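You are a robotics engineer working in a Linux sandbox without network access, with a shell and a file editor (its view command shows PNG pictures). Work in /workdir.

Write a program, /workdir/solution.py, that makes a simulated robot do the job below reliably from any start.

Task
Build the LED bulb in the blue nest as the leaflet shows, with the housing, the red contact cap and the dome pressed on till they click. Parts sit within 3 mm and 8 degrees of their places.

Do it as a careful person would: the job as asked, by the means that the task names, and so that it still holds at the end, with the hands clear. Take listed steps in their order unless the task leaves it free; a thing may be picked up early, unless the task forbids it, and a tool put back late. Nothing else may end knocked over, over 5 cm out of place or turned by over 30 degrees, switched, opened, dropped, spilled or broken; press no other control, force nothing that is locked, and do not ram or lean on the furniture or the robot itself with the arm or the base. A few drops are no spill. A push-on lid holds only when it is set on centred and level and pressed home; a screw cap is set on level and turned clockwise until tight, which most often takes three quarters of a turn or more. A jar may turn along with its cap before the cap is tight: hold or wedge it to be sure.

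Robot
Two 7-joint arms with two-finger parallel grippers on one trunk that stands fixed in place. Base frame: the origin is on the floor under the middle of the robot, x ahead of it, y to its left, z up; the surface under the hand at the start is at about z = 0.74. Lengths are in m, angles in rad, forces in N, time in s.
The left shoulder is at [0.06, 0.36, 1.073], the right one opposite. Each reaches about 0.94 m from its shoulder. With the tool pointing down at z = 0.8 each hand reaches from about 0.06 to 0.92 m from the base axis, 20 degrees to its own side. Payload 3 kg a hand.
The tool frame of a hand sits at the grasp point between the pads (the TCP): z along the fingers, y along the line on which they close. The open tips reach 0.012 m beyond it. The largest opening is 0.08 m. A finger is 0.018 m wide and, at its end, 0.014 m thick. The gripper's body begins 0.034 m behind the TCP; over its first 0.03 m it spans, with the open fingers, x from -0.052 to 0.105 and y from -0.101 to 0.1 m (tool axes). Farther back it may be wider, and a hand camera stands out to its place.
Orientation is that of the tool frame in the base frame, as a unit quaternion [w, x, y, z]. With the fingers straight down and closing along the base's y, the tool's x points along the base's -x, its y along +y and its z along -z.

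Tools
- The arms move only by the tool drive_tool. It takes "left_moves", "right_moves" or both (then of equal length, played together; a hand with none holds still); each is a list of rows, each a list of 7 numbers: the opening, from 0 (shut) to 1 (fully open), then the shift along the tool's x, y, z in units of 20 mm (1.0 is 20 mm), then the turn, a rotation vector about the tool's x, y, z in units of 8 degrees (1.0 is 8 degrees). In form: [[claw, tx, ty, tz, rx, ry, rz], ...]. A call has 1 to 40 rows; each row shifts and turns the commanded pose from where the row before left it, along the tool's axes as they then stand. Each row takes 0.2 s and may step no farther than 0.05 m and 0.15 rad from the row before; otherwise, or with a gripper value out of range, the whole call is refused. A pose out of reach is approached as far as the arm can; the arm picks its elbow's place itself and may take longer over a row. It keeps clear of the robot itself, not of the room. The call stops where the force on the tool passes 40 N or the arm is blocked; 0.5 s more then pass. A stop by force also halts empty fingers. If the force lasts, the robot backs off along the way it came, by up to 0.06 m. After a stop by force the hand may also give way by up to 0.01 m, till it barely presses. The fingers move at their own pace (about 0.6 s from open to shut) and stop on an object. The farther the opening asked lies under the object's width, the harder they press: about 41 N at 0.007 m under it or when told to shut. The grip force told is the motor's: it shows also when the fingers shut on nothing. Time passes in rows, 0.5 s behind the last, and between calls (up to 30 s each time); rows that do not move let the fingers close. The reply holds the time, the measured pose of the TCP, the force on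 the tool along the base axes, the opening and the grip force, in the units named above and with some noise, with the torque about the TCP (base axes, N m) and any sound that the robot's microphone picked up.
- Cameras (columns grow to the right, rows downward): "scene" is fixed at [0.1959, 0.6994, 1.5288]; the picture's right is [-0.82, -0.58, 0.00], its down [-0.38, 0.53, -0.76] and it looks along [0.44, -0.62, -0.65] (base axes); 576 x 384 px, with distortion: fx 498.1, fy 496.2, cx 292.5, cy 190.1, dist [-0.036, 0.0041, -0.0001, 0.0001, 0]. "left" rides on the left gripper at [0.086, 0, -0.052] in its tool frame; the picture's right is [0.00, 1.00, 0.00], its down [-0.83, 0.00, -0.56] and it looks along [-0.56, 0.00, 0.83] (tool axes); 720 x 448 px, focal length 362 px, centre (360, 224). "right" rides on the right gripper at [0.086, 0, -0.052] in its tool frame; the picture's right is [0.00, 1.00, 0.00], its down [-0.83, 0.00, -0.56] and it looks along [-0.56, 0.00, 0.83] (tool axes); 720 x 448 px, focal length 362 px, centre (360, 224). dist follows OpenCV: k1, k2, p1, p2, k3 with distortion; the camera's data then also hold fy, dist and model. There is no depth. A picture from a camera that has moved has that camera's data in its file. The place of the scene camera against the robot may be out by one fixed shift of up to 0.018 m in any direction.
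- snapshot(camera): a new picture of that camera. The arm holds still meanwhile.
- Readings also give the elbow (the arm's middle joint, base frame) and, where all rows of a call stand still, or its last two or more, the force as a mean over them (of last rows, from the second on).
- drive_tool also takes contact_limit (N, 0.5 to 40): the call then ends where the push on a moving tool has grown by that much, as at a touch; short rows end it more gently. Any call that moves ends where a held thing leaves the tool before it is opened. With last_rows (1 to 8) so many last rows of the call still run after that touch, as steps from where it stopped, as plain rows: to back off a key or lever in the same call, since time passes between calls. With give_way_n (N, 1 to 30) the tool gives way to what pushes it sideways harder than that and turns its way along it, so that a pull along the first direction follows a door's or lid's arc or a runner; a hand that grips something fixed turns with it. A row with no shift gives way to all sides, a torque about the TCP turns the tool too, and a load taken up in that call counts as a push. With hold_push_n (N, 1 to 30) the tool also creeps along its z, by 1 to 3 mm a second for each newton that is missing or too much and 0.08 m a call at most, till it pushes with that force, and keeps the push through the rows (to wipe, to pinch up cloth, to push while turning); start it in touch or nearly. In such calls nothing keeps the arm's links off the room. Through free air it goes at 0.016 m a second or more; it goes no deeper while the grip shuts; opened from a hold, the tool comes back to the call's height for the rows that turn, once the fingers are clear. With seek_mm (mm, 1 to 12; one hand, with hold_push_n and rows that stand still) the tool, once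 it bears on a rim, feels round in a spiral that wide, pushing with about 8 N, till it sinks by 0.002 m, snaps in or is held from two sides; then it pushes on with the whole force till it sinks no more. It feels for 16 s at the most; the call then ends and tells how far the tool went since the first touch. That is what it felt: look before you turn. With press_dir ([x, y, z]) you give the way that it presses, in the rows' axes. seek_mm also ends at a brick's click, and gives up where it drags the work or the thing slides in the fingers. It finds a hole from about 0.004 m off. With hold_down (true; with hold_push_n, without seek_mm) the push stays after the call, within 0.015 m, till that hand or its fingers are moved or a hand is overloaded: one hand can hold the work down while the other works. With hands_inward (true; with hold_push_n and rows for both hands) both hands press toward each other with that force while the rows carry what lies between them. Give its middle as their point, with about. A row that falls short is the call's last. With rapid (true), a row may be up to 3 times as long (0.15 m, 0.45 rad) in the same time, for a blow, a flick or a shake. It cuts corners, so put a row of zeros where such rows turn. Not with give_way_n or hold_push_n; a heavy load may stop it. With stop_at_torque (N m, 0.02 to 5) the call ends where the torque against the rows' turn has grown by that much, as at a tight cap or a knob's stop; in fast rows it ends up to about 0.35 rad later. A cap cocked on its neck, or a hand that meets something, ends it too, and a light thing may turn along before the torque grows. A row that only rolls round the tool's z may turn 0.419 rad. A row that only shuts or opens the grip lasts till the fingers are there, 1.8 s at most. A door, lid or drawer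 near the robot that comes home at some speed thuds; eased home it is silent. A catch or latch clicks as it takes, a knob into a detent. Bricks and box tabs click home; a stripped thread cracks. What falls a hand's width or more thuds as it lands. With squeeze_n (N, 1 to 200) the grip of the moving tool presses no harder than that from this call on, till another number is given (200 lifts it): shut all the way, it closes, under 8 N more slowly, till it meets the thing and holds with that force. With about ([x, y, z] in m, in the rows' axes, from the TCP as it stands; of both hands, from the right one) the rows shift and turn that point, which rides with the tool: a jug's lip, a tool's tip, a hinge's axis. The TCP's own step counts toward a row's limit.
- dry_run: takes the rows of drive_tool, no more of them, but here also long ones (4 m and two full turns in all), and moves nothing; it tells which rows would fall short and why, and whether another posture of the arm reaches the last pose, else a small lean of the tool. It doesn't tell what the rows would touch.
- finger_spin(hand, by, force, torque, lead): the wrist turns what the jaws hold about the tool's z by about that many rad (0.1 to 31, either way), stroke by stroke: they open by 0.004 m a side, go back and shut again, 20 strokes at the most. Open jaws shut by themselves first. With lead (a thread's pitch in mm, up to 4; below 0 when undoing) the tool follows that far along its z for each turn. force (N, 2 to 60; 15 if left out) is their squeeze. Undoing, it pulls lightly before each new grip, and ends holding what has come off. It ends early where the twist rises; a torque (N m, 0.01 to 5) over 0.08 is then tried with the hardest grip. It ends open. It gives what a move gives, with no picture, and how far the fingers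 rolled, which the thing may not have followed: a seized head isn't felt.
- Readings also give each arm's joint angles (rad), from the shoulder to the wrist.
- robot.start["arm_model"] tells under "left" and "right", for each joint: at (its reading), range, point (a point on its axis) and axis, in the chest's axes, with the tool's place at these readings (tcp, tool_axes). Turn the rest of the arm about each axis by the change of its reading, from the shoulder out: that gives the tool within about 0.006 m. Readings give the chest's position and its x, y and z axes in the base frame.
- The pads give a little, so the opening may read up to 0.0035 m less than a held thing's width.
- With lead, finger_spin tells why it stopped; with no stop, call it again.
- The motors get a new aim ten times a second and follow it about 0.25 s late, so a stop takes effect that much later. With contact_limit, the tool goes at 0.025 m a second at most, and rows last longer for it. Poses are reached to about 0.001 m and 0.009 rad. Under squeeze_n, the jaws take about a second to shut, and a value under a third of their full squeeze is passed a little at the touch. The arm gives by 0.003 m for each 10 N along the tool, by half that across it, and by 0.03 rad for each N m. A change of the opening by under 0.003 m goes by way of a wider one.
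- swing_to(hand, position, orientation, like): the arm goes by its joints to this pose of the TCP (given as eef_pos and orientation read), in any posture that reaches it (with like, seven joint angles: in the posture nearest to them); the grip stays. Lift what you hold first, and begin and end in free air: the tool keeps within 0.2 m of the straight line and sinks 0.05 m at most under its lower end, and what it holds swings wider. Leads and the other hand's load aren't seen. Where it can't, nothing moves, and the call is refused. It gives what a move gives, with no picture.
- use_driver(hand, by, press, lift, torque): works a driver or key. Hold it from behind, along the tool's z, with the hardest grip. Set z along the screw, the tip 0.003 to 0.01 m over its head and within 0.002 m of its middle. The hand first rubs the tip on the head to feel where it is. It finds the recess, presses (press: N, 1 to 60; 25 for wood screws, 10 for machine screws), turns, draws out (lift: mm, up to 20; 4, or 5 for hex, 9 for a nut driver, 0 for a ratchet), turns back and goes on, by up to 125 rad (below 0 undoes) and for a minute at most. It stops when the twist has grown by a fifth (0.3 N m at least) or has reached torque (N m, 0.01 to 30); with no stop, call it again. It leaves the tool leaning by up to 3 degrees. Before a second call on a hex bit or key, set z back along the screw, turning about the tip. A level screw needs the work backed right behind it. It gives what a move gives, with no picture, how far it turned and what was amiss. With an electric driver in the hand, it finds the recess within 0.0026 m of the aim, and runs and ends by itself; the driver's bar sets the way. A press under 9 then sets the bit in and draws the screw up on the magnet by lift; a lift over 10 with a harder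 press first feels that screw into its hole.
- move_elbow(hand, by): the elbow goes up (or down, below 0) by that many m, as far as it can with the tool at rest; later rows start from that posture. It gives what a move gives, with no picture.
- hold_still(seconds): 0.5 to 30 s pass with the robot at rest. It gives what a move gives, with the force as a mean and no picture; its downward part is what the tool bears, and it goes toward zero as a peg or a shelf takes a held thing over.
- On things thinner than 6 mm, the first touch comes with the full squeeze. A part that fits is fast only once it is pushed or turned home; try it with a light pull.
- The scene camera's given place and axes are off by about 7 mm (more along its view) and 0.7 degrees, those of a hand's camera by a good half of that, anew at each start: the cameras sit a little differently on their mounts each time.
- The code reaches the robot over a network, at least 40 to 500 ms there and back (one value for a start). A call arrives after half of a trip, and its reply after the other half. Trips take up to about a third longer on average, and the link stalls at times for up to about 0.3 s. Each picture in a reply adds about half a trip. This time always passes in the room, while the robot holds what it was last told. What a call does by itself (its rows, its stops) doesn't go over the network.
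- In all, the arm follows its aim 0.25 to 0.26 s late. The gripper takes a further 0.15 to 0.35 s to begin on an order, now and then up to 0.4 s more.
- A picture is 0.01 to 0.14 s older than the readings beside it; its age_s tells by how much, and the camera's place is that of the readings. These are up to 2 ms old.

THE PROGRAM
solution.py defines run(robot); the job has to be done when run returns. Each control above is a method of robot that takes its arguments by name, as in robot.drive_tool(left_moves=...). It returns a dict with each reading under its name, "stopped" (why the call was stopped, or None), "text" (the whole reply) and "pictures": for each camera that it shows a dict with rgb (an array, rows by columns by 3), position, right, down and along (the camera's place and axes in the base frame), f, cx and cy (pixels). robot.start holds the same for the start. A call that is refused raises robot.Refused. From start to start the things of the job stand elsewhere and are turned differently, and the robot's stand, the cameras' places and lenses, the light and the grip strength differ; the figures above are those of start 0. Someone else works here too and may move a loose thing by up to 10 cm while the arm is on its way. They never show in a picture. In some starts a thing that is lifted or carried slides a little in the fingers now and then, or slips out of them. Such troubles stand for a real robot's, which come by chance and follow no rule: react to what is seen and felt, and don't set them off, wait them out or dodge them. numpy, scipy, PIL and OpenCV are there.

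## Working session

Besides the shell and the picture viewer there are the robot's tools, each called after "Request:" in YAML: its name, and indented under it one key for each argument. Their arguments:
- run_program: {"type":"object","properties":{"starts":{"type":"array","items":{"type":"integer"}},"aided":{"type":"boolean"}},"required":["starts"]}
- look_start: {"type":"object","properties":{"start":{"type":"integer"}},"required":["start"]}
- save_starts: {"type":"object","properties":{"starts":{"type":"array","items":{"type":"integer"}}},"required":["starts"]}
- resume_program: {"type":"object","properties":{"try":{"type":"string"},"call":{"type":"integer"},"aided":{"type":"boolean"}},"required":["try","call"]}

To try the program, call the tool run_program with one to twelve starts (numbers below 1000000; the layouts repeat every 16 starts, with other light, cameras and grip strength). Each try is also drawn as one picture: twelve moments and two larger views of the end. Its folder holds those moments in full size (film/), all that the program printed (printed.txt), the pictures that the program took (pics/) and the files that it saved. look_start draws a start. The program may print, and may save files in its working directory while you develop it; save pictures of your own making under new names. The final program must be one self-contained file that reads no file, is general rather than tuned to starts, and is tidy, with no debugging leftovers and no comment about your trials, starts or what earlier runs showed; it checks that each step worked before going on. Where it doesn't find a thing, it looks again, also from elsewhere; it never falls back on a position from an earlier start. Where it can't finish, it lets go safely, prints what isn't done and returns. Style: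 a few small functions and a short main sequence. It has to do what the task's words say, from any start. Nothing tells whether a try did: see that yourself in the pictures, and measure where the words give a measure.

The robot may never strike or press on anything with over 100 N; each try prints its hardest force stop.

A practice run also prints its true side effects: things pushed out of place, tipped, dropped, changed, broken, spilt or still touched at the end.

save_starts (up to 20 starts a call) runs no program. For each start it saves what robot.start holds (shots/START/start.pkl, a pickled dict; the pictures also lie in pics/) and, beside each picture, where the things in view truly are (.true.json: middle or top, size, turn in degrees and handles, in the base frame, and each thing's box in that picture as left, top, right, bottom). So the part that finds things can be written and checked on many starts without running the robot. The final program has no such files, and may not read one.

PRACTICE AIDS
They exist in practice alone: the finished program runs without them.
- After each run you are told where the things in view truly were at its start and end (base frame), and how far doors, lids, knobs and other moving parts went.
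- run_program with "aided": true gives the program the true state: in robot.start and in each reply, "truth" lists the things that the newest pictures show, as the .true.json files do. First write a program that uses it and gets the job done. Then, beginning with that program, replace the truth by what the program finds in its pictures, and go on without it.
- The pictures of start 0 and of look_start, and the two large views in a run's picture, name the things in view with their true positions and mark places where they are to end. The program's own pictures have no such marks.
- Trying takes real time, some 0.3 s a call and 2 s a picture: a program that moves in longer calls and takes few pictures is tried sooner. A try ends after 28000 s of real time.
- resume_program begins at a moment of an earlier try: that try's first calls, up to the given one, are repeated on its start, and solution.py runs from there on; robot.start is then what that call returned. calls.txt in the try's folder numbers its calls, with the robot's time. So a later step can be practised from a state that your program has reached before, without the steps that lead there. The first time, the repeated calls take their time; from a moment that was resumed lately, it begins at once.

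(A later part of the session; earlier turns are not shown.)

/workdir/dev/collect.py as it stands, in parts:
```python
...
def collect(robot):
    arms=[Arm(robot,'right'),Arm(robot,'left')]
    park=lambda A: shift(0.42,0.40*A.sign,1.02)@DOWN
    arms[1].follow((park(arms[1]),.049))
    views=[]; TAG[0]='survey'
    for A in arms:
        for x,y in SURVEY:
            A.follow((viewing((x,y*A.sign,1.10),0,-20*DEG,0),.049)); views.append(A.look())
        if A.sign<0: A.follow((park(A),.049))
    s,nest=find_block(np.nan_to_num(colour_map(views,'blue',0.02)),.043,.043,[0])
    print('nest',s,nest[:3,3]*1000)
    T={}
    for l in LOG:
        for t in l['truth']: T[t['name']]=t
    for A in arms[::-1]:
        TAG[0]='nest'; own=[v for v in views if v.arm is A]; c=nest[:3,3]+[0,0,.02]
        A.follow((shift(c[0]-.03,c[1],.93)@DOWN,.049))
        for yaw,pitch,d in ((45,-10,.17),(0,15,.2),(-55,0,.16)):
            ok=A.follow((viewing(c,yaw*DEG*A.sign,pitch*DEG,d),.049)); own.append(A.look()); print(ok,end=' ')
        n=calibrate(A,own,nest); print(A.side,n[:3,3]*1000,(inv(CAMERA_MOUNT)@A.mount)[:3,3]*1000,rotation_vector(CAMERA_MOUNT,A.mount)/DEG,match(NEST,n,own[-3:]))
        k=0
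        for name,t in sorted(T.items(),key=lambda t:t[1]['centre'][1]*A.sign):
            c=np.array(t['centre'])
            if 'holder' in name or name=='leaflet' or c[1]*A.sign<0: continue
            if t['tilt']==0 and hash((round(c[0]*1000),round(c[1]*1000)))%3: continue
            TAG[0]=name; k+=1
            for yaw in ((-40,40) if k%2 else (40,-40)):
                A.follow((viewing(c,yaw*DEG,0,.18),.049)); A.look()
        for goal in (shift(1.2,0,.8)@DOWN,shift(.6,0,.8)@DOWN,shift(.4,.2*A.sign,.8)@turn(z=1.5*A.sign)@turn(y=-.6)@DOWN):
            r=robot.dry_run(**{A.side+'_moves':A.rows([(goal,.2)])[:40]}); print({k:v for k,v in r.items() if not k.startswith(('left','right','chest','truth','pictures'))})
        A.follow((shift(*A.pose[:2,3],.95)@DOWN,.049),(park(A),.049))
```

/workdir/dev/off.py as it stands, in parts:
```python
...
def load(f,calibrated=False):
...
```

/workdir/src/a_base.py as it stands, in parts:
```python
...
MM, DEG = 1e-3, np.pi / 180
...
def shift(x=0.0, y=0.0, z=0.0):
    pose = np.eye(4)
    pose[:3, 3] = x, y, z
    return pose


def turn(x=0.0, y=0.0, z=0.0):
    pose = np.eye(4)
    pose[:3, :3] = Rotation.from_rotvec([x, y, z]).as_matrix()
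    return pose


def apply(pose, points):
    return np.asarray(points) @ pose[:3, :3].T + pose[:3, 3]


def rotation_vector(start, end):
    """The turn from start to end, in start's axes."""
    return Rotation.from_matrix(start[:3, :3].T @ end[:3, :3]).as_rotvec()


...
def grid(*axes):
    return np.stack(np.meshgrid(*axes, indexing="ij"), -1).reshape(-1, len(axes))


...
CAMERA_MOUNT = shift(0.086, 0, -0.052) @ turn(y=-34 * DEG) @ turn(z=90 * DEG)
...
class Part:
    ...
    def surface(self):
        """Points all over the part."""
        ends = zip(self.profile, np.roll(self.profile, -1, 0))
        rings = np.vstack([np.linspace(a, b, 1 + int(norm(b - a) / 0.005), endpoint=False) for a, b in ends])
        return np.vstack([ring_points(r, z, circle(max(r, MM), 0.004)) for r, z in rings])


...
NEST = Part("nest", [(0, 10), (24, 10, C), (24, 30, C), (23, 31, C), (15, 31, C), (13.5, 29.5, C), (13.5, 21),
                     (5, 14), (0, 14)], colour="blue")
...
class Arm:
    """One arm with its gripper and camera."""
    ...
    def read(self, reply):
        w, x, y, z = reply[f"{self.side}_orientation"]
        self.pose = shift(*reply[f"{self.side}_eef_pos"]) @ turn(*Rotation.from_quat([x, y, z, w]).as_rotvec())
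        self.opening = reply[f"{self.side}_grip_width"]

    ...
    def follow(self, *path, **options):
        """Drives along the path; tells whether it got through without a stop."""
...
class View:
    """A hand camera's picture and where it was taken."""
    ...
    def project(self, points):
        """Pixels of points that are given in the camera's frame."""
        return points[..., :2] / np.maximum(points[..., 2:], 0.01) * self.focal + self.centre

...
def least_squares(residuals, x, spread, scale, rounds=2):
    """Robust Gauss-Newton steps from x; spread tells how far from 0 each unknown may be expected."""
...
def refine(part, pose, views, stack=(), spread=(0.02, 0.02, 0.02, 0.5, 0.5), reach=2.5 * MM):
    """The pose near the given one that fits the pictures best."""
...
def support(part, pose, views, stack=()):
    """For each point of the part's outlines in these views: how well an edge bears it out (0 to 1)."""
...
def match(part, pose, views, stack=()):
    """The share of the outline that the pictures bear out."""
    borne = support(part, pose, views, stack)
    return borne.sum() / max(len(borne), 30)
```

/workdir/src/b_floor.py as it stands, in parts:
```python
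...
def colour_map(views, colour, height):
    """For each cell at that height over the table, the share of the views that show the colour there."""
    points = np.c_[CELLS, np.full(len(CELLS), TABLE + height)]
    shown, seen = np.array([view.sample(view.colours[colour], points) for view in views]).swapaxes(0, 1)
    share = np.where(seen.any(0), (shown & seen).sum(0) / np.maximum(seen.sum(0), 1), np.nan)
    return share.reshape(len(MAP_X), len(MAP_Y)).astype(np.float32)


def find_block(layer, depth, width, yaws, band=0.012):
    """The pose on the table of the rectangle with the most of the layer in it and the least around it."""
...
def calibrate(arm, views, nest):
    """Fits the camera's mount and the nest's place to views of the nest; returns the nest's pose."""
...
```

```bash
cd /workdir; cat > dev/t3.py <<'E'
from off import *
L=pickle.load(open('runs/010_start1/views.pkl','rb'))
for l in L:
    P=l['pose']; p=l['pic']
    Cm=np.eye(4); Cm[:3,:3]=np.c_[p['right'],p['down'],p['along']]; Cm[:3,3]=p['position']
    M=inv(P)@Cm; print(l['tag'],l['side'],M[:3,3]*1000,rotation_vector(CAMERA_MOUNT,M)/DEG,p['age_s'])
E
python dev/t3.py; cat runs/010_start1/calls.txt | head -30 | tr '\n' ';'; sed -n 1,200p dev/ba4.py | head -70
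```

```text
survey right [ 86.6    0.23 -52.72] [-0.17  0.01 -0.06] 0.11
survey right [ 86.31   0.13 -52.51] [-0.12 -0.   -0.05] 0.094
survey right [ 86.65  -0.77 -52.28] [-0.28 -0.15 -0.08] 0.087
survey right [ 86.59  -0.05 -52.4 ] [-0.29  0.   -0.09] 0.095
survey left [ 85.82  -0.1  -50.56] [-0.18 -0.05 -0.09] 0.084
survey left [ 86.29   0.   -51.56] [-0.17 -0.04 -0.1 ] 0.091
survey left [ 86.27   0.07 -50.93] [-0.19 -0.03 -0.19] 0.113
survey left [ 86.22  -0.54 -51.5 ] [-0.16 -0.04 -0.1 ] 0.111
nest left [ 85.75   0.22 -50.67] [-0.29 -0.12  0.08] 0.087
nest left [ 85.31  -0.25 -50.48] [-0.14  0.07 -0.22] 0.11
nest left [ 85.18  -1.   -50.93] [-0.29  0.13 -0.1 ] 0.114
nest right [ 86.21   0.19 -51.53] [-0.17 -0.01 -0.06] 0.1
nest right [ 86.46   0.44 -52.24] [-0.07  0.01  0.04] 0.107
nest right [ 86.55   0.84 -52.1 ] [-0.23 -0.13  0.01] 0.104
screw shell right [ 86.2   -0.49 -52.57] [-0.14  0.18 -0.29] 0.109
screw shell right [ 86.41   0.62 -52.47] [-0.23 -0.05  0.06] 0.097
1 2.8 s drive_tool;2 5.2 s drive_tool;3 5.7 s snapshot;4 8.8 s drive_tool;5 9.2 s snapshot;6 11.0 s drive_tool;7 11.4 s snapshot;8 15.0 s drive_tool;9 15.4 s snapshot;10 18.0 s drive_tool;11 20.4 s drive_tool;12 20.9 s snapshot;13 23.3 s drive_tool;14 23.7 s snapshot;15 25.7 s drive_tool;16 26.1 s snapshot;17 29.2 s drive_tool;18 29.6 s snapshot;19 31.9 s drive_tool;20 34.1 s drive_tool;21 34.6 s snapshot;22 37.2 s drive_tool;23 37.6 s snapshot;24 40.5 s drive_tool;25 40.9 s snapshot;26 42.0 s dry_run;27 42.5 s dry_run;28 43.0 s dry_run;29 47.1 s drive_tool;30 49.8 s drive_tool;from meas import *
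A=load('runs/005_start2/close.pkl','runs/004_start2/close.pkl')
mount=pickle.load(open('tmp/mount2.pkl','rb'))
pos={'screw shell':(688,236,740),'driver':(472,380,740),'heat sink':(703,-139,740),'diode board':(590,-110,755),'lamp housing':(393,193,740),'contact cap':(763,-245,740),'opal dome':(481,-134,740)}
S={
'screw shell':[(0,0,0),(4.5,0,0),(5,2,1),(11,5.5,1),(13,8,1),(13,22.5,0),(13,25.6,1),(11.5,25.6,1),(11.5,9,0),(0,9,0)],
'driver':[(0,0,0),(8,0,1),(9,1,0),(9,21.5,1),(4.1,22,0),(4.1,38,0),(4.1,66.3,1),(2.6,68,1),(0,68,0)],
'lamp housing':[(0,0,0),(10.2,0,1),(11.2,1,0),(11.2,9,0),(13.3,9,1),(14.5,14,0),(17.5,21,0),(22,27.5,0),(26.3,34,0),(26.5,41,1),(24.9,41,0),(24.9,47.6,1),(23.5,47.6,1),(23.5,41,0),(20.5,41,1),(9.5,15,0),(9.5,3,0),(0,3,0)],
'opal dome':[(0,0,0),(26.5,0,1),(27.2,7,0)]+[(27.5*np.cos(a),14+27.5*np.sin(a),0) for a in np.radians(np.arange(0,91,11.25))],
'heat sink':[(4.7,0,0),(22,0,1),(22,13,1),(7,13,1),(7,16,1),(6,17,1),(4.7,17,1),(4.7,0,0)],
'diode board':[(7.5,0,0),(21,0,1),(21,1.6,1),(10,1.6,1),(10,8.8,1),(7.5,8.8,1),(7.5,0,0)],
'contact cap':[(0,0,0),(9,0,1),(9,10,1),(8,11,1),(0,11,0)]}
tiles=[]
for name,s in S.items():
    s=np.array(s,float); use=s[:,2]>0; p0=s[:,:2].copy()
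    V=[v for v in A if v['name']==name]; cams=[campose(v,mount[v['side']],'tcp') for v in V]
    x=np.r_[pos[name],p0.ravel()].astype(float); x0=x.copy()
    for reach in (3,3,2,2,1.5,1.5):
        obs=[]
        for v,cam in zip(V,cams):
            b=x[:3]; k,P,T=contour(x[3:].reshape(-1,2),use,cam[0]*1e3-b)
            uv=proj((P+b)*1e-3,cam); tv=proj((P+T*.1+b)*1e-3,cam)-uv; tv/=np.linalg.norm(tv,axis=1)[:,None]
            obs.append((v,cam,k,uv,*edges(v['im'],uv,tv,reach)))
        res=lambda x:np.r_[np.concatenate([w*((proj((pts(x[3:].reshape(-1,2),k)+x[:3])*1e-3,cam)-q)*n).sum(1) for v,cam,k,uv,q,n,w in obs]),np.tile((x[3:]-x0[3:])*.3,6),np.tile((x[2]-x0[2])*5,50)]
        x=gn(res,x,.7)
    print(name,x[:3],[tuple(np.round(p,1).tolist()) for p in x[3:].reshape(-1,2)],np.median(abs(res(x))))
    j=[i for i,o in enumerate(obs) if o[0]['k'] in (0,1)]
    tiles.append(np.vstack([cv2.resize(draw(obs[i][0],obs[i][3],obs[i][3].mean(0),int(np.ptp(obs[i][3],axis=0).max()*.56),5).copy(),(480,480),interpolation=cv2.INTER_AREA) for i in j]))
cv2.imwrite('tmp/a.png',np.vstack([np.hstack(tiles[:4]),np.hstack(tiles[4:]+[tiles[0]*0])]))
```

```bash
cd /workdir; cat > dev/t2.py <<'E'
from off import *
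f='runs/010_start1/views.pkl'
L=pickle.load(open(f,'rb'))
for srcp in ('tcp','cam'):
  arms,V=load(f,True)
  if srcp=='cam':
    for v,l in zip(V,L):
        p=l['pic']; Cm=np.eye(4); Cm[:3,:3]=Rotation.from_matrix(np.c_[p['right'],p['down'],p['along']]).as_matrix(); Cm[:3,3]=p['position']; v.tool=Cm@inv(CAMERA_MOUNT)
  for side,A in arms.items():
    W=[v for v in V if v.tag in('nest','survey') and v.arm is A]
    nest=shift(.590,0,.74)
    # per-view own fit: pixel of nest centre
    A.mount=CAMERA_MOUNT; n=calibrate(A,W,nest); W=[w for w in W if len(support(NEST,n,[w]))>100]
    own=[]
    for w in W:
        c=max((refine(NEST,shift(*d)@n,[w],spread=(.02,.02,.02,.003,.003)) for d in grid([-.002,0,.002],[-.002,0,.002],[0])),key=lambda p:match(NEST,p,[w]))
        own.append(inv(w.camera)@c)
    def placed(x, view): return inv(view.tool @ CAMERA_MOUNT @ shift(*x[:3]) @ turn(*x[3:6])) @ shift(*x[6:9]) @ nest
    pts=NEST.surface[::30]
    res=lambda x:np.concatenate([(w.project(apply(placed(x,w),pts))-w.project(apply(o,pts))).ravel() for w,o in zip(W,own)])
    x=least_squares(res,np.zeros(9),np.array([0.005] * 3 + [0.008] * 3 + [0.02, 0.02, 0.001]),5,6)
    A.mount=CAMERA_MOUNT @ shift(*x[:3]) @ turn(*x[3:6]); n=shift(*x[6:9]) @ nest
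    print(srcp,side,n[:3,3]*1000,x[:3]*1000,x[3:6]/DEG,res(x).reshape(len(W),-1,2).mean(1).ravel(),np.array([match(NEST,n,[w]) for w in W]))
E
python dev/t2.py
```

```text
tcp left [590.13  -0.18 740.39] [  3.73   0.19 -10.44] [0.29 0.46 0.09] [ 0.09 -0.16 -0.04  0.07 -0.14  0.16 -0.25  0.05  0.56 -0.44 -0.14  0.28] [0.74 0.83 0.9  0.85 0.86 0.91]
tcp right [590.18  -0.24 740.58] [-0.14 -2.82 -9.82] [-0.64  0.05 -0.1 ] [ 0.41  0.04 -0.37  0.04 -0.36 -0.02  0.15  0.11 -0.02 -0.45  0.04  0.21] [0.83 0.75 0.8  0.86 0.81 0.78]
cam left [589.69  -0.53 739.83] [  3.37  -0.44 -11.29] [0.42 0.59 0.1 ] [ 0.15 -0.2  -0.11 -0.05  0.07  0.29  0.07  0.05 -0.2  -0.07  0.08  0.01] [0.82 0.84 0.9  0.84 0.93 0.92]
cam right [589.94  -0.   739.93] [-0.27 -1.57 -9.34] [-0.05  0.05  0.2 ] [-0.02 -0.3   0.14  0.27  0.06  0.08  0.04 -0.02 -0.19 -0.05  0.02  0.02] [0.82 0.8  0.82 0.85 0.83 0.78]
```

```bash
cd /workdir; sed -n 44,80p runs/005_start2/solution.py; cat > dev/log.py <<'E'


import pickle, time
np.set_printoptions(precision=2, suppress=True, linewidth=200)
LOG=[]; TAG=['']; HOLD=[False]
def look(self):
    reply = self.robot.snapshot(camera=self.side)
    LOG.append(dict(tag=TAG[0],side=self.side,pose=self.pose,opening=self.opening,mount=self.mount,pic=reply['pictures'][self.side],truth=reply.get('truth'),clock=reply.get('clock'),keys=list(reply)))
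    v=View(self, reply["pictures"][self.side])
    if HOLD[0]:
        self.read(self.robot.hold_still(seconds=0.5)); LOG[-1]['after']=self.pose
    return v
Arm.look=look
E
python - <<'E'
s=open('dev/collect.py').read()
s=s.replace("    arms=[Arm(robot,'right')","    HOLD[0]=True\n    arms=[Arm(robot,'right')")
i=s.index("        for goal in"); j=s.index("        A.follow((shift(*A.pose[:2,3],.95)")
s=s[:i]+s[j:]
s=s.replace("        n=calibrate(A,own,nest); print(","        n=nest; 0 and print(").replace("; print(ok,end=' ')","; ok or print('short')").replace("    print('nest',s,nest[:3,3]*1000)\n","")
open('dev/collect.py','w').write(s)
E
cat src/a_base.py src/b_floor.py dev/log.py dev/collect.py > solution.py
```

```text
    np.set_printoptions(precision=2,suppress=True)
    def err(A,p,R,tag): print(tag,(A.p-p)*1000,np.degrees(Rot.from_matrix(A.R@R.T).as_rotvec()),A.r['clock'])
    for p in ([0.59,0.11,0.86],[0.5,0.3,0.85]):
        p=np.array(p)
        L.go(p,DOWN); err(L,p,DOWN,'go')
        L.grip(1.0,3); err(L,p,DOWN,'still')
        L.read(robot.hold_still(seconds=1.0)); err(L,p,DOWN,'hold')
        for i in range(3):
            L.go(p,DOWN); err(L,p,DOWN,'again')
        for i in range(4):
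            L.drive([[1,0.015,0,0,0,0,0]]); err(L,p,DOWN,'x-0.3')
        for i in range(3):
            L.drive([[1,0,0.015,0,0,0,0]]); err(L,p,DOWN,'y+0.3')
        for i in range(3):
            L.drive([[1,0,0,0.1,0,0,0]]*2); err(L,p,DOWN,'z-4')
    def view(A,name,c,top,yaw,pitch,d):
        R=rz(np.radians(yaw))@ry(-np.radians(pitch))@DOWN
        al=R@np.array([-0.56,0,0.83])
        p=c-al*d-R@np.array([0.086,0,-0.052])
        p[2]=max(p[2],top+0.03,0.81)
        r=A.go(p,R); r=A.grip(A.claw,2)
        pic=A.snap()
        log.append((name,(yaw,pitch,d),A.side,A.p.copy(),A.R.copy(),pic))
        err(A,p,R,name+str(r['stopped']))
    c=np.array(T['nest']['centre'])
    L.go([0.59,0.11,0.9],DOWN)
    V=[(0,0,0.15),(-70,0,0.14),(-70,25,0.14),(0,25,0.2),(0,-25,0.16),(70,0,0.14),(70,-20,0.2),(0,0,0.28)]
    for v in V: view(L,'nest',c,0.775,*v)
    L.go([0.5,0.3,0.92],DOWN)
    for n in ['driver','lamp housing']:
        c=np.array(T[n]['centre']); L.go([c[0],c[1],0.9],DOWN)
        for v in [(-60,0,0.13),(-60,35,0.12),(60,30,0.12)]: view(L,n,c,T[n]['foot_top_z'][1],*v)
        L.go([c[0],c[1],0.9],DOWN)
    L.go([0.45,0.35,1.0],DOWN)
    c=np.array(T['nest']['centre'])
    Rr.go([0.59,0.11,0.9],DOWN)
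    for v in V: view(Rr,'nest',c,0.775,*v)
```

Request:
run_program:
  starts: [0,3,5,8,9,10,12,14,15,17]
  aided: true

```text
start 0: the program ran to its end; ended at 91 s after 72 calls; force stops 0; side effects: none; picture: runs/011_start0/film.png
truly, at the start (base frame, m): screw shell middle [0.716, 0.197, 0.753], turned 103.0 degrees; driver middle [0.739, 0.478, 0.774], turned 54.0 degrees; heat sink middle [0.608, -0.116, 0.753], turned 177.0 degrees; diode board middle [0.661, -0.063, 0.759], turned -95.0 degrees; lamp housing middle [0.519, 0.163, 0.764], turned 130.0 degrees; contact cap middle [0.582, 0.075, 0.745], turned 51.0 degrees; opal dome middle [0.478, -0.244, 0.761], turned 114.0 degrees; drilled parts holder middle [0.64, 0.36, 0.749], turned -90.0 degrees; pegged parts holder middle [0.658, -0.093, 0.75], turned -95.0 degrees
truly, at the end (base frame, m): driver middle [0.739, 0.478, 0.774], turned 54.0 degrees; heat sink middle [0.608, -0.116, 0.753], turned 177.0 degrees; diode board middle [0.661, -0.063, 0.759], turned -95.0 degrees; opal dome middle [0.478, -0.244, 0.761], turned 114.0 degrees; small parts crate middle [0.97, 0.63, 0.785], turned -96.0 degrees; drilled parts holder middle [0.64, 0.36, 0.749], turned -90.0 degrees; leaflet middle [0.9, 0.235, 0.873], turned -84.0 degrees

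start 3: the program ran to its end; ended at 92 s after 66 calls; force stops 0; side effects: none; picture: runs/011_start3/film.png
truly, at the start (base frame, m): screw shell middle [0.694, 0.032, 0.753], turned -114.0 degrees; driver middle [0.749, 0.056, 0.774], turned 104.0 degrees; heat sink middle [0.619, -0.014, 0.754], turned 61.0 degrees; diode board middle [0.61, -0.214, 0.759], turned -81.0 degrees; lamp housing middle [0.763, -0.068, 0.764], turned -37.0 degrees; contact cap middle [0.686, -0.231, 0.745], turned -2.0 degrees; opal dome middle [0.675, -0.371, 0.765], turned 56.0 degrees; pegged parts holder middle [0.615, -0.244, 0.75], turned -81.0 degrees; drilled parts holder middle [0.64, 0.26, 0.749], turned -90.0 degrees; leaflet middle [0.925, 0.04, 0.873], turned -92.0 degrees
truly, at the end (base frame, m): screw shell middle [0.694, 0.032, 0.753], turned -114.0 degrees; driver middle [0.749, 0.056, 0.774], turned 104.0 degrees; heat sink middle [0.619, -0.014, 0.754], turned 61.0 degrees; diode board middle [0.61, -0.214, 0.759], turned -81.0 degrees; lamp housing middle [0.763, -0.068, 0.764], turned -37.0 degrees; contact cap middle [0.686, -0.231, 0.745], turned -2.0 degrees; opal dome middle [0.696, -0.419, 0.761], turned 58.0 degrees; pegged parts holder middle [0.615, -0.244, 0.75], turned -81.0 degrees; drilled parts holder middle [0.64, 0.26, 0.749], turned -90.0 degrees
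short
short
short
short
short
short

start 5: the program ran to its end; ended at 76 s after 66 calls; force stops 0; side effects: none; picture: runs/011_start5/film.png
truly, at the start (base frame, m): screw shell middle [0.579, 0.239, 0.753], turned 71.0 degrees; driver middle [0.748, 0.07, 0.774], turned -178.0 degrees; heat sink middle [0.742, 0.012, 0.748], turned 152.0 degrees; diode board middle [0.557, -0.106, 0.759], turned -79.0 degrees; lamp housing middle [0.487, 0.447, 0.764], turned -84.0 degrees; contact cap middle [0.596, 0.048, 0.749], turned -66.0 degrees; opal dome middle [0.729, -0.201, 0.761], turned 81.0 degrees; pegged parts holder middle [0.563, -0.135, 0.75], turned -79.0 degrees; drilled parts holder middle [0.64, 0.31, 0.749], turned -90.0 degrees
truly, at the end (base frame, m): screw shell middle [0.579, 0.239, 0.753], turned 71.0 degrees; driver middle [0.748, 0.07, 0.774], turned -178.0 degrees; heat sink middle [0.742, 0.012, 0.748], turned 152.0 degrees; diode board middle [0.557, -0.106, 0.759], turned -79.0 degrees; lamp housing middle [0.487, 0.447, 0.764], turned -84.0 degrees; opal dome middle [0.729, -0.201, 0.761], turned 81.0 degrees; drilled parts holder middle [0.64, 0.31, 0.749], turned -90.0 degrees; pegged parts holder middle [0.563, -0.135, 0.75], turned -79.0 degrees
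short
short
short
short
short
short

start 8: the program ran to its end; ended at 94 s after 66 calls; force stops 0; side effects: none; picture: runs/011_start8/film.png
truly, at the start (base frame, m): screw shell middle [0.566, -0.072, 0.753], turned -59.0 degrees; driver middle [0.658, 0.029, 0.774], turned -126.0 degrees; heat sink middle [0.626, -0.481, 0.748], turned 99.0 degrees; diode board middle [0.637, -0.236, 0.759], turned -88.0 degrees; lamp housing middle [0.552, 0.202, 0.764], turned 108.0 degrees; contact cap middle [0.714, 0.029, 0.745], turned 105.0 degrees; opal dome middle [0.516, -0.212, 0.761], turned 10.0 degrees; pegged parts holder middle [0.638, -0.266, 0.75], turned -88.0 degrees
truly, at the end (base frame, m): screw shell middle [0.566, -0.072, 0.753], turned -59.0 degrees; driver middle [0.658, 0.029, 0.774], turned -126.0 degrees; heat sink middle [0.626, -0.481, 0.748], turned 99.0 degrees; diode board middle [0.637, -0.236, 0.759], turned -88.0 degrees; lamp housing middle [0.552, 0.202, 0.764], turned 108.0 degrees; contact cap middle [0.714, 0.029, 0.745], turned 105.0 degrees; opal dome middle [0.516, -0.212, 0.761], turned 10.0 degrees; pegged parts holder middle [0.638, -0.266, 0.75], turned -88.0 degrees; drilled parts holder middle [0.64, 0.16, 0.749], turned -90.0 degrees
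short
short
short
short
short
short

start 9: the program ran to its end; ended at 73 s after 54 calls; force stops 0; side effects: none; picture: runs/011_start9/film.png
truly, at the start (base frame, m): screw shell middle [0.644, 0.295, 0.753], turned -2.0 degrees; driver middle [0.492, 0.032, 0.774], turned -7.0 degrees; heat sink middle [0.46, -0.15, 0.748], turned 113.0 degrees; diode board middle [0.614, -0.229, 0.759], turned -83.0 degrees; lamp housing middle [0.74, 0.193, 0.764], turned 28.0 degrees; contact cap middle [0.517, -0.022, 0.745], turned -125.0 degrees; opal dome middle [0.52, -0.363, 0.761], turned 114.0 degrees; pegged parts holder middle [0.618, -0.259, 0.75], turned -83.0 degrees; drilled parts holder middle [0.59, 0.16, 0.749], turned -90.0 degrees; leaflet middle [0.83, -0.125, 0.873], turned -104.0 degrees
truly, at the end (base frame, m): screw shell middle [0.644, 0.295, 0.753], turned -2.0 degrees; driver middle [0.492, 0.032, 0.774], turned -7.0 degrees; heat sink middle [0.46, -0.15, 0.748], turned 113.0 degrees; diode board middle [0.614, -0.229, 0.759], turned -83.0 degrees; lamp housing middle [0.74, 0.193, 0.764], turned 28.0 degrees; contact cap middle [0.517, -0.022, 0.745], turned -125.0 degrees; opal dome middle [0.52, -0.363, 0.761], turned 114.0 degrees; pegged parts holder middle [0.618, -0.259, 0.75], turned -83.0 degrees; drilled parts holder middle [0.59, 0.16, 0.749], turned -90.0 degrees

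start 10: the program ran to its end; ended at 88 s after 60 calls; force stops 0; side effects: none; picture: runs/011_start10/film.png
truly, at the start (base frame, m): screw shell middle [0.77, 0.161, 0.753], turned -46.0 degrees; driver middle [0.777, 0.113, 0.774], turned 56.0 degrees; heat sink middle [0.616, -0.109, 0.755], turned -142.0 degrees; diode board middle [0.594, -0.288, 0.759], turned -76.0 degrees; lamp housing middle [0.519, 0.122, 0.764], turned -10.0 degrees; contact cap middle [0.734, -0.282, 0.745], turned 27.0 degrees; opal dome middle [0.475, -0.377, 0.761], turned 82.0 degrees; pegged parts holder middle [0.601, -0.317, 0.75], turned -76.0 degrees; drilled parts holder middle [0.577, 0.124, 0.749], turned -69.0 degrees
truly, at the end (base frame, m): screw shell middle [0.77, 0.161, 0.753], turned -46.0 degrees; driver middle [0.777, 0.113, 0.774], turned 56.0 degrees; heat sink middle [0.616, -0.109, 0.755], turned -142.0 degrees; diode board middle [0.594, -0.288, 0.759], turned -76.0 degrees; lamp housing middle [0.519, 0.122, 0.764], turned -10.0 degrees; contact cap middle [0.734, -0.282, 0.745], turned 27.0 degrees; opal dome middle [0.475, -0.377, 0.761], turned 82.0 degrees; pegged parts holder middle [0.601, -0.317, 0.75], turned -76.0 degrees; drilled parts holder middle [0.577, 0.124, 0.749], turned -69.0 degrees
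short
short
short
short
short
short

start 12: the program ran to its end; ended at 126 s after 78 calls; force stops 0; side effects: none; picture: runs/011_start12/film.png
truly, at the start (base frame, m): screw shell middle [0.661, -0.116, 0.753], turned -13.0 degrees; driver middle [0.626, -0.068, 0.774], turned -53.0 degrees; heat sink middle [0.847, -0.023, 0.748], turned 66.0 degrees; diode board middle [0.802, -0.293, 0.759], turned -72.0 degrees; lamp housing middle [0.597, 0.23, 0.764], turned -158.0 degrees; contact cap middle [0.745, -0.004, 0.755], turned -62.0 degrees; opal dome middle [0.631, -0.179, 0.761], turned 92.0 degrees; drilled parts holder middle [0.74, 0.16, 0.749], turned -90.0 degrees
truly, at the end (base frame, m): screw shell middle [0.661, -0.116, 0.753], turned -13.0 degrees; driver middle [0.626, -0.068, 0.774], turned -53.0 degrees; heat sink middle [0.847, -0.023, 0.748], turned 66.0 degrees; diode board middle [0.802, -0.293, 0.759], turned -72.0 degrees; lamp housing middle [0.597, 0.23, 0.764], turned -158.0 degrees; contact cap middle [0.745, -0.004, 0.755], turned -62.0 degrees; opal dome middle [0.631, -0.179, 0.761], turned 92.0 degrees

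start 14: the program ran to its end; ended at 102 s after 72 calls; force stops 0; side effects: none; picture: runs/011_start14/film.png
truly, at the start (base frame, m): screw shell middle [0.697, 0.209, 0.753], turned 24.0 degrees; driver middle [0.656, 0.105, 0.774], turned -43.0 degrees; heat sink middle [0.686, -0.069, 0.748], turned 6.0 degrees; diode board middle [0.506, -0.265, 0.759], turned -82.0 degrees; lamp housing middle [0.494, 0.18, 0.764], turned -121.0 degrees; contact cap middle [0.628, -0.408, 0.745], turned -105.0 degrees; opal dome middle [0.473, -0.168, 0.767], turned 34.0 degrees; pegged parts holder middle [0.51, -0.295, 0.75], turned -82.0 degrees; drilled parts holder middle [0.59, 0.11, 0.749], turned -90.0 degrees; leaflet middle [0.888, -0.05, 0.873], turned -89.0 degrees
truly, at the end (base frame, m): screw shell middle [0.697, 0.209, 0.753], turned 24.0 degrees; driver middle [0.656, 0.105, 0.774], turned -43.0 degrees; heat sink middle [0.686, -0.069, 0.748], turned 6.0 degrees; diode board middle [0.506, -0.265, 0.759], turned -82.0 degrees; lamp housing middle [0.494, 0.18, 0.764], turned -121.0 degrees; contact cap middle [0.628, -0.408, 0.745], turned -105.0 degrees; opal dome middle [0.473, -0.168, 0.767], turned 34.0 degrees; pegged parts holder middle [0.51, -0.295, 0.75], turned -82.0 degrees; drilled parts holder middle [0.59, 0.11, 0.749], turned -90.0 degrees

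start 15: the program ran to its end; ended at 90 s after 66 calls; force stops 0; side effects: none; picture: runs/011_start15/film.png
truly, at the start (base frame, m): screw shell middle [0.82, 0.289, 0.753], turned 42.0 degrees; driver middle [0.609, 0.054, 0.774], turned 163.0 degrees; heat sink middle [0.596, -0.056, 0.748], turned -46.0 degrees; diode board middle [0.772, -0.202, 0.759], turned -73.0 degrees; lamp housing middle [0.835, 0.363, 0.764], turned -46.0 degrees; contact cap middle [0.741, -0.049, 0.745], turned 13.0 degrees; opal dome middle [0.822, -0.381, 0.765], turned 83.0 degrees; pegged parts holder middle [0.781, -0.231, 0.75], turned -73.0 degrees; drilled parts holder middle [0.74, 0.26, 0.749], turned -90.0 degrees
truly, at the end (base frame, m): screw shell middle [0.82, 0.289, 0.753], turned 42.0 degrees; driver middle [0.609, 0.054, 0.774], turned 163.0 degrees; heat sink middle [0.596, -0.056, 0.748], turned -46.0 degrees; diode board middle [0.772, -0.202, 0.759], turned -73.0 degrees; lamp housing middle [0.835, 0.363, 0.764], turned -46.0 degrees; contact cap middle [0.741, -0.049, 0.745], turned 13.0 degrees; opal dome middle [0.822, -0.381, 0.765], turned 83.0 degrees; drilled parts holder middle [0.74, 0.26, 0.749], turned -90.0 degrees

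start 17: the program ran to its end; ended at 86 s after 54 calls; force stops 0; side effects: none; picture: runs/011_start17/film.png
truly, at the start (base frame, m): screw shell middle [0.537, -0.031, 0.752], turned 98.0 degrees; driver middle [0.6, -0.097, 0.774], turned -36.0 degrees; heat sink middle [0.462, 0.023, 0.748], turned 148.0 degrees; diode board middle [0.492, -0.174, 0.759], turned -93.0 degrees; lamp housing middle [0.452, 0.228, 0.764], turned 149.0 degrees; contact cap middle [0.693, -0.019, 0.745], turned 50.0 degrees; opal dome middle [0.634, -0.25, 0.761], turned 38.0 degrees; pegged parts holder middle [0.49, -0.204, 0.75], turned -93.0 degrees; drilled parts holder middle [0.59, 0.21, 0.749], turned -90.0 degrees; leaflet middle [0.837, 0.096, 0.873], turned -87.0 degrees
truly, at the end (base frame, m): screw shell middle [0.537, -0.031, 0.752], turned 98.0 degrees; driver middle [0.6, -0.097, 0.774], turned -36.0 degrees; heat sink middle [0.462, 0.023, 0.748], turned 148.0 degrees; diode board middle [0.492, -0.174, 0.759], turned -93.0 degrees; lamp housing middle [0.452, 0.228, 0.764], turned 149.0 degrees; contact cap middle [0.693, -0.019, 0.745], turned 50.0 degrees; opal dome middle [0.634, -0.25, 0.761], turned 38.0 degrees; pegged parts holder middle [0.49, -0.204, 0.75], turned -93.0 degrees; drilled parts holder middle [0.59, 0.21, 0.749], turned -90.0 degrees
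```

```bash
cd /workdir; cat > dev/t3.py <<'E'
from off import *
for f in sorted(glob.glob('runs/011*/views.pkl')):
    L=pickle.load(open(f,'rb')); arms,V=load(f)
    sc,n=find_block(np.nan_to_num(colour_map(V[:8],'blue',0.02)),.043,.043,[0])
    d=np.array([np.r_[(inv(l['pose'])@l['after'])[:3,3]*1000,rotation_vector(l['pose'],l['after'])/DEG] for l in L])
    def M(l,k):
        p=l['pic']; Cm=np.eye(4); Cm[:3,:3]=np.c_[p['right'],p['down'],p['along']]; Cm[:3,3]=p['position']; m=inv(l[k])@Cm; return np.r_[m[:3,3]*1000,rotation_vector(CAMERA_MOUNT,m)/DEG]
    print(f[5:16],round(sc,2),n[:2,3],'move after',d.std(0),'| cam-tcp',np.array([M(l,'pose') for l in L if l['side']=='left']).std(0),np.array([M(l,'after') for l in L if l['side']=='left']).std(0))
print(L[0]['keys'])
E
python dev/t3.py
```

```text
011_start0/ 0.58 [0.64 0.15] move after [0.21 0.25 0.23 0.07 0.12 0.13] | cam-tcp [0.56 0.71 0.35 0.05 0.08 0.09] [0.58 0.62 0.24 0.07 0.05 0.07]
011_start10 0.67 [0.96 0.61] move after [0.32 0.43 0.47 0.07 0.05 0.04] | cam-tcp [0.39 0.46 0.77 0.06 0.07 0.05] [0.24 0.25 0.17 0.06 0.05 0.06]
011_start12 0.59 [ 0.74 -0.05] move after [0.28 0.29 0.36 0.11 0.09 0.14] | cam-tcp [0.51 0.63 0.27 0.1  0.08 0.07] [0.36 0.4  0.25 0.04 0.04 0.04]
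011_start14 0.73 [ 0.59 -0.1 ] move after [0.28 0.16 0.3  0.12 0.11 0.17] | cam-tcp [0.51 0.36 0.39 0.05 0.1  0.09] [0.45 0.28 0.18 0.05 0.06 0.06]
011_start15 0.55 [0.74 0.04] move after [0.3  0.3  0.29 0.08 0.1  0.14] | cam-tcp [0.54 0.31 0.51 0.09 0.05 0.05] [0.36 0.47 0.31 0.08 0.06 0.08]
011_start17 0.6 [0.59 0.  ] move after [0.38 0.29 0.3  0.1  0.1  0.11] | cam-tcp [0.2  0.45 0.48 0.09 0.14 0.07] [0.26 0.49 0.24 0.06 0.04 0.04]
011_start3/ 0.66 [0.96 0.72] move after [0.18 0.24 0.24 0.1  0.11 0.06] | cam-tcp [0.37 0.33 0.38 0.08 0.04 0.06] [0.27 0.31 0.24 0.07 0.05 0.06]
011_start5/ 0.67 [1.02 0.48] move after [0.22 0.24 0.42 0.1  0.07 0.12] | cam-tcp [0.27 0.56 0.49 0.06 0.06 0.06] [0.19 0.54 0.47 0.09 0.09 0.1 ]
011_start8/ 0.63 [0.96 0.61] move after [0.41 0.25 0.22 0.11 0.07 0.15] | cam-tcp [0.21 0.3  0.24 0.06 0.13 0.11] [0.18 0.35 0.12 0.04 0.05 0.07]
011_start9/ 0.72 [ 0.59 -0.05] move after [0.12 0.17 0.38 0.09 0.12 0.15] | cam-tcp [0.3  0.39 0.37 0.07 0.08 0.07] [0.24 0.19 0.25 0.05 0.1  0.08]
['stopped', 'text', 'taken', 'truth', 'pictures']
```

```bash
cd /workdir; cat > dev/t2.py <<'E'
from off import *
tot={}
for s in (0,9,12,14,15,17):
 f=f'runs/011_start{s}/views.pkl'
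 L=pickle.load(open(f,'rb')); arms,V=load(f)
 sc,nest=find_block(np.nan_to_num(colour_map(V[:8],'blue',0.02)),.043,.043,[0])
 for side,A in arms.items():
    WL=[(v,l) for v,l in zip(V,L) if v.tag in('nest','survey') and v.arm is A]; W=[v for v,l in WL]
    A.mount=CAMERA_MOUNT; n=calibrate(A,W,nest); WL=[(w,l) for w,l in WL if len(support(NEST,n,[w]))>200]; W=[v for v,l in WL]
    own=[]
    for w in W:
        c=max((refine(NEST,shift(*d)@n,[w],spread=(.02,.02,.02,.003,.003)) for d in grid([-.002,0,.002],[-.002,0,.002],[0])),key=lambda p:match(NEST,p,[w]))
        own.append(inv(w.camera)@c)
    out=f'{s} {side} {len(W)}'
    for srcp in ('pose','after','cam'):
        for v,l in WL:
            p=l['pic']; Cm=np.eye(4); Cm[:3,:3]=Rotation.from_matrix(np.c_[p['right'],p['down'],p['along']]).as_matrix(); Cm[:3,3]=p['position']; v.tool=Cm@inv(CAMERA_MOUNT) if srcp=='cam' else l[srcp]
        def placed(x, view): return inv(view.tool @ CAMERA_MOUNT @ shift(*x[:3]) @ turn(*x[3:6])) @ shift(*x[6:9]) @ nest
        pts=NEST.surface[::30]
        res=lambda x:np.concatenate([(w.project(apply(placed(x,w),pts))-w.project(apply(o,pts))).ravel() for w,o in zip(W,own)])
        x=least_squares(res,np.zeros(9),np.array([0.005] * 3 + [0.008] * 3 + [0.02, 0.02, 0.001]),5,6)
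        n=(shift(*x[6:9]) @ nest)[:3,3]*1000; e=n-np.round(n/10)*10
        r=res(x).reshape(len(W),-1,2).mean(1).std(); tot.setdefault(srcp,[]).append(np.r_[e,r]); out+=f' | {srcp} {e} {r:.2f}'
    print(out,x[:3]*1000)
for k,v in tot.items(): print(k,np.sqrt((np.array(v)**2).mean(0)),np.mean(v,0))
E
python dev/t2.py
```

```text
0 left 7 | pose [ 0.38 -0.4   0.72] 0.37 | after [ 0.17 -0.09  0.19] 0.26 | cam [-0.69  0.56  0.92] 0.24 [1.72 0.1  4.71]
0 right 4 | pose [ 0.18 -0.03  0.38] 0.16 | after [-0.08 -0.24 -0.13] 0.12 | cam [ 0.11 -0.18 -0.05] 0.09 [-1.73 -1.31 -1.48]
9 left 4 | pose [-0.45 -0.05  0.14] 0.32 | after [-0.04 -0.13  0.08] 0.21 | cam [-0.59 -0.42  0.11] 0.06 [ 1.42  3.62 -2.24]
9 right 5 | pose [-0.22  0.22  0.74] 0.21 | after [-0.13  0.29 -0.38] 0.08 | cam [ 0.05 -0.04 -0.26] 0.11 [1.47 0.48 1.08]
12 left 4 | pose [-0.17 -0.21 -0.59] 0.23 | after [ 0.05 -0.18 -0.14] 0.11 | cam [-0.79  0.74  0.34] 0.10 [-4.59 -0.23 -3.49]
12 right 7 | pose [-0.27 -0.01  0.02] 0.61 | after [-0.2  -0.22  0.47] 0.36 | cam [0.17 0.08 0.95] 0.18 [0.56 0.99 8.83]
14 left 4 | pose [-0.21  0.16  0.54] 0.15 | after [-0.16  0.04  0.22] 0.03 | cam [-0.25 -0.61  0.85] 0.19 [4.35 1.39 2.64]
14 right 7 | pose [-0.26 -0.17 -0.77] 0.58 | after [-0.21 -0.27 -0.79] 0.49 | cam [-0.13 -0.04  0.47] 0.16 [-0.86  1.09 -6.28]
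15 left 7 | pose [ 0.21  0.39 -1.4 ] 0.38 | after [ 0.18 -0.27  0.14] 0.27 | cam [ 0.42 -1.25  0.82] 0.19 [-1.07  1.   -1.45]
15 right 5 | pose [ 0.4  -0.45 -0.13] 0.19 | after [ 0.36 -0.26  0.51] 0.14 | cam [-0.04 -0.6   0.78] 0.24 [-1.25  3.06 -0.53]
17 left 5 | pose [ 0.26 -0.25  0.08] 0.16 | after [0.06 0.15 0.2 ] 0.19 | cam [ 0.93 -0.73  0.41] 0.13 [-1.09  2.29 -2.84]
17 right 4 | pose [ 0.17  0.04 -0.09] 0.56 | after [-0.13 -0.05 -0.27] 0.13 | cam [-0.19 -0.69  0.67] 0.09 [0.18 1.96 5.77]
pose [0.28 0.25 0.61 0.37] [ 0.   -0.06 -0.03  0.33]
after [0.17 0.2  0.36 0.24] [-0.01 -0.1   0.01  0.2 ]
cam [0.47 0.61 0.63 0.16] [-0.08 -0.26  0.5   0.15]
```

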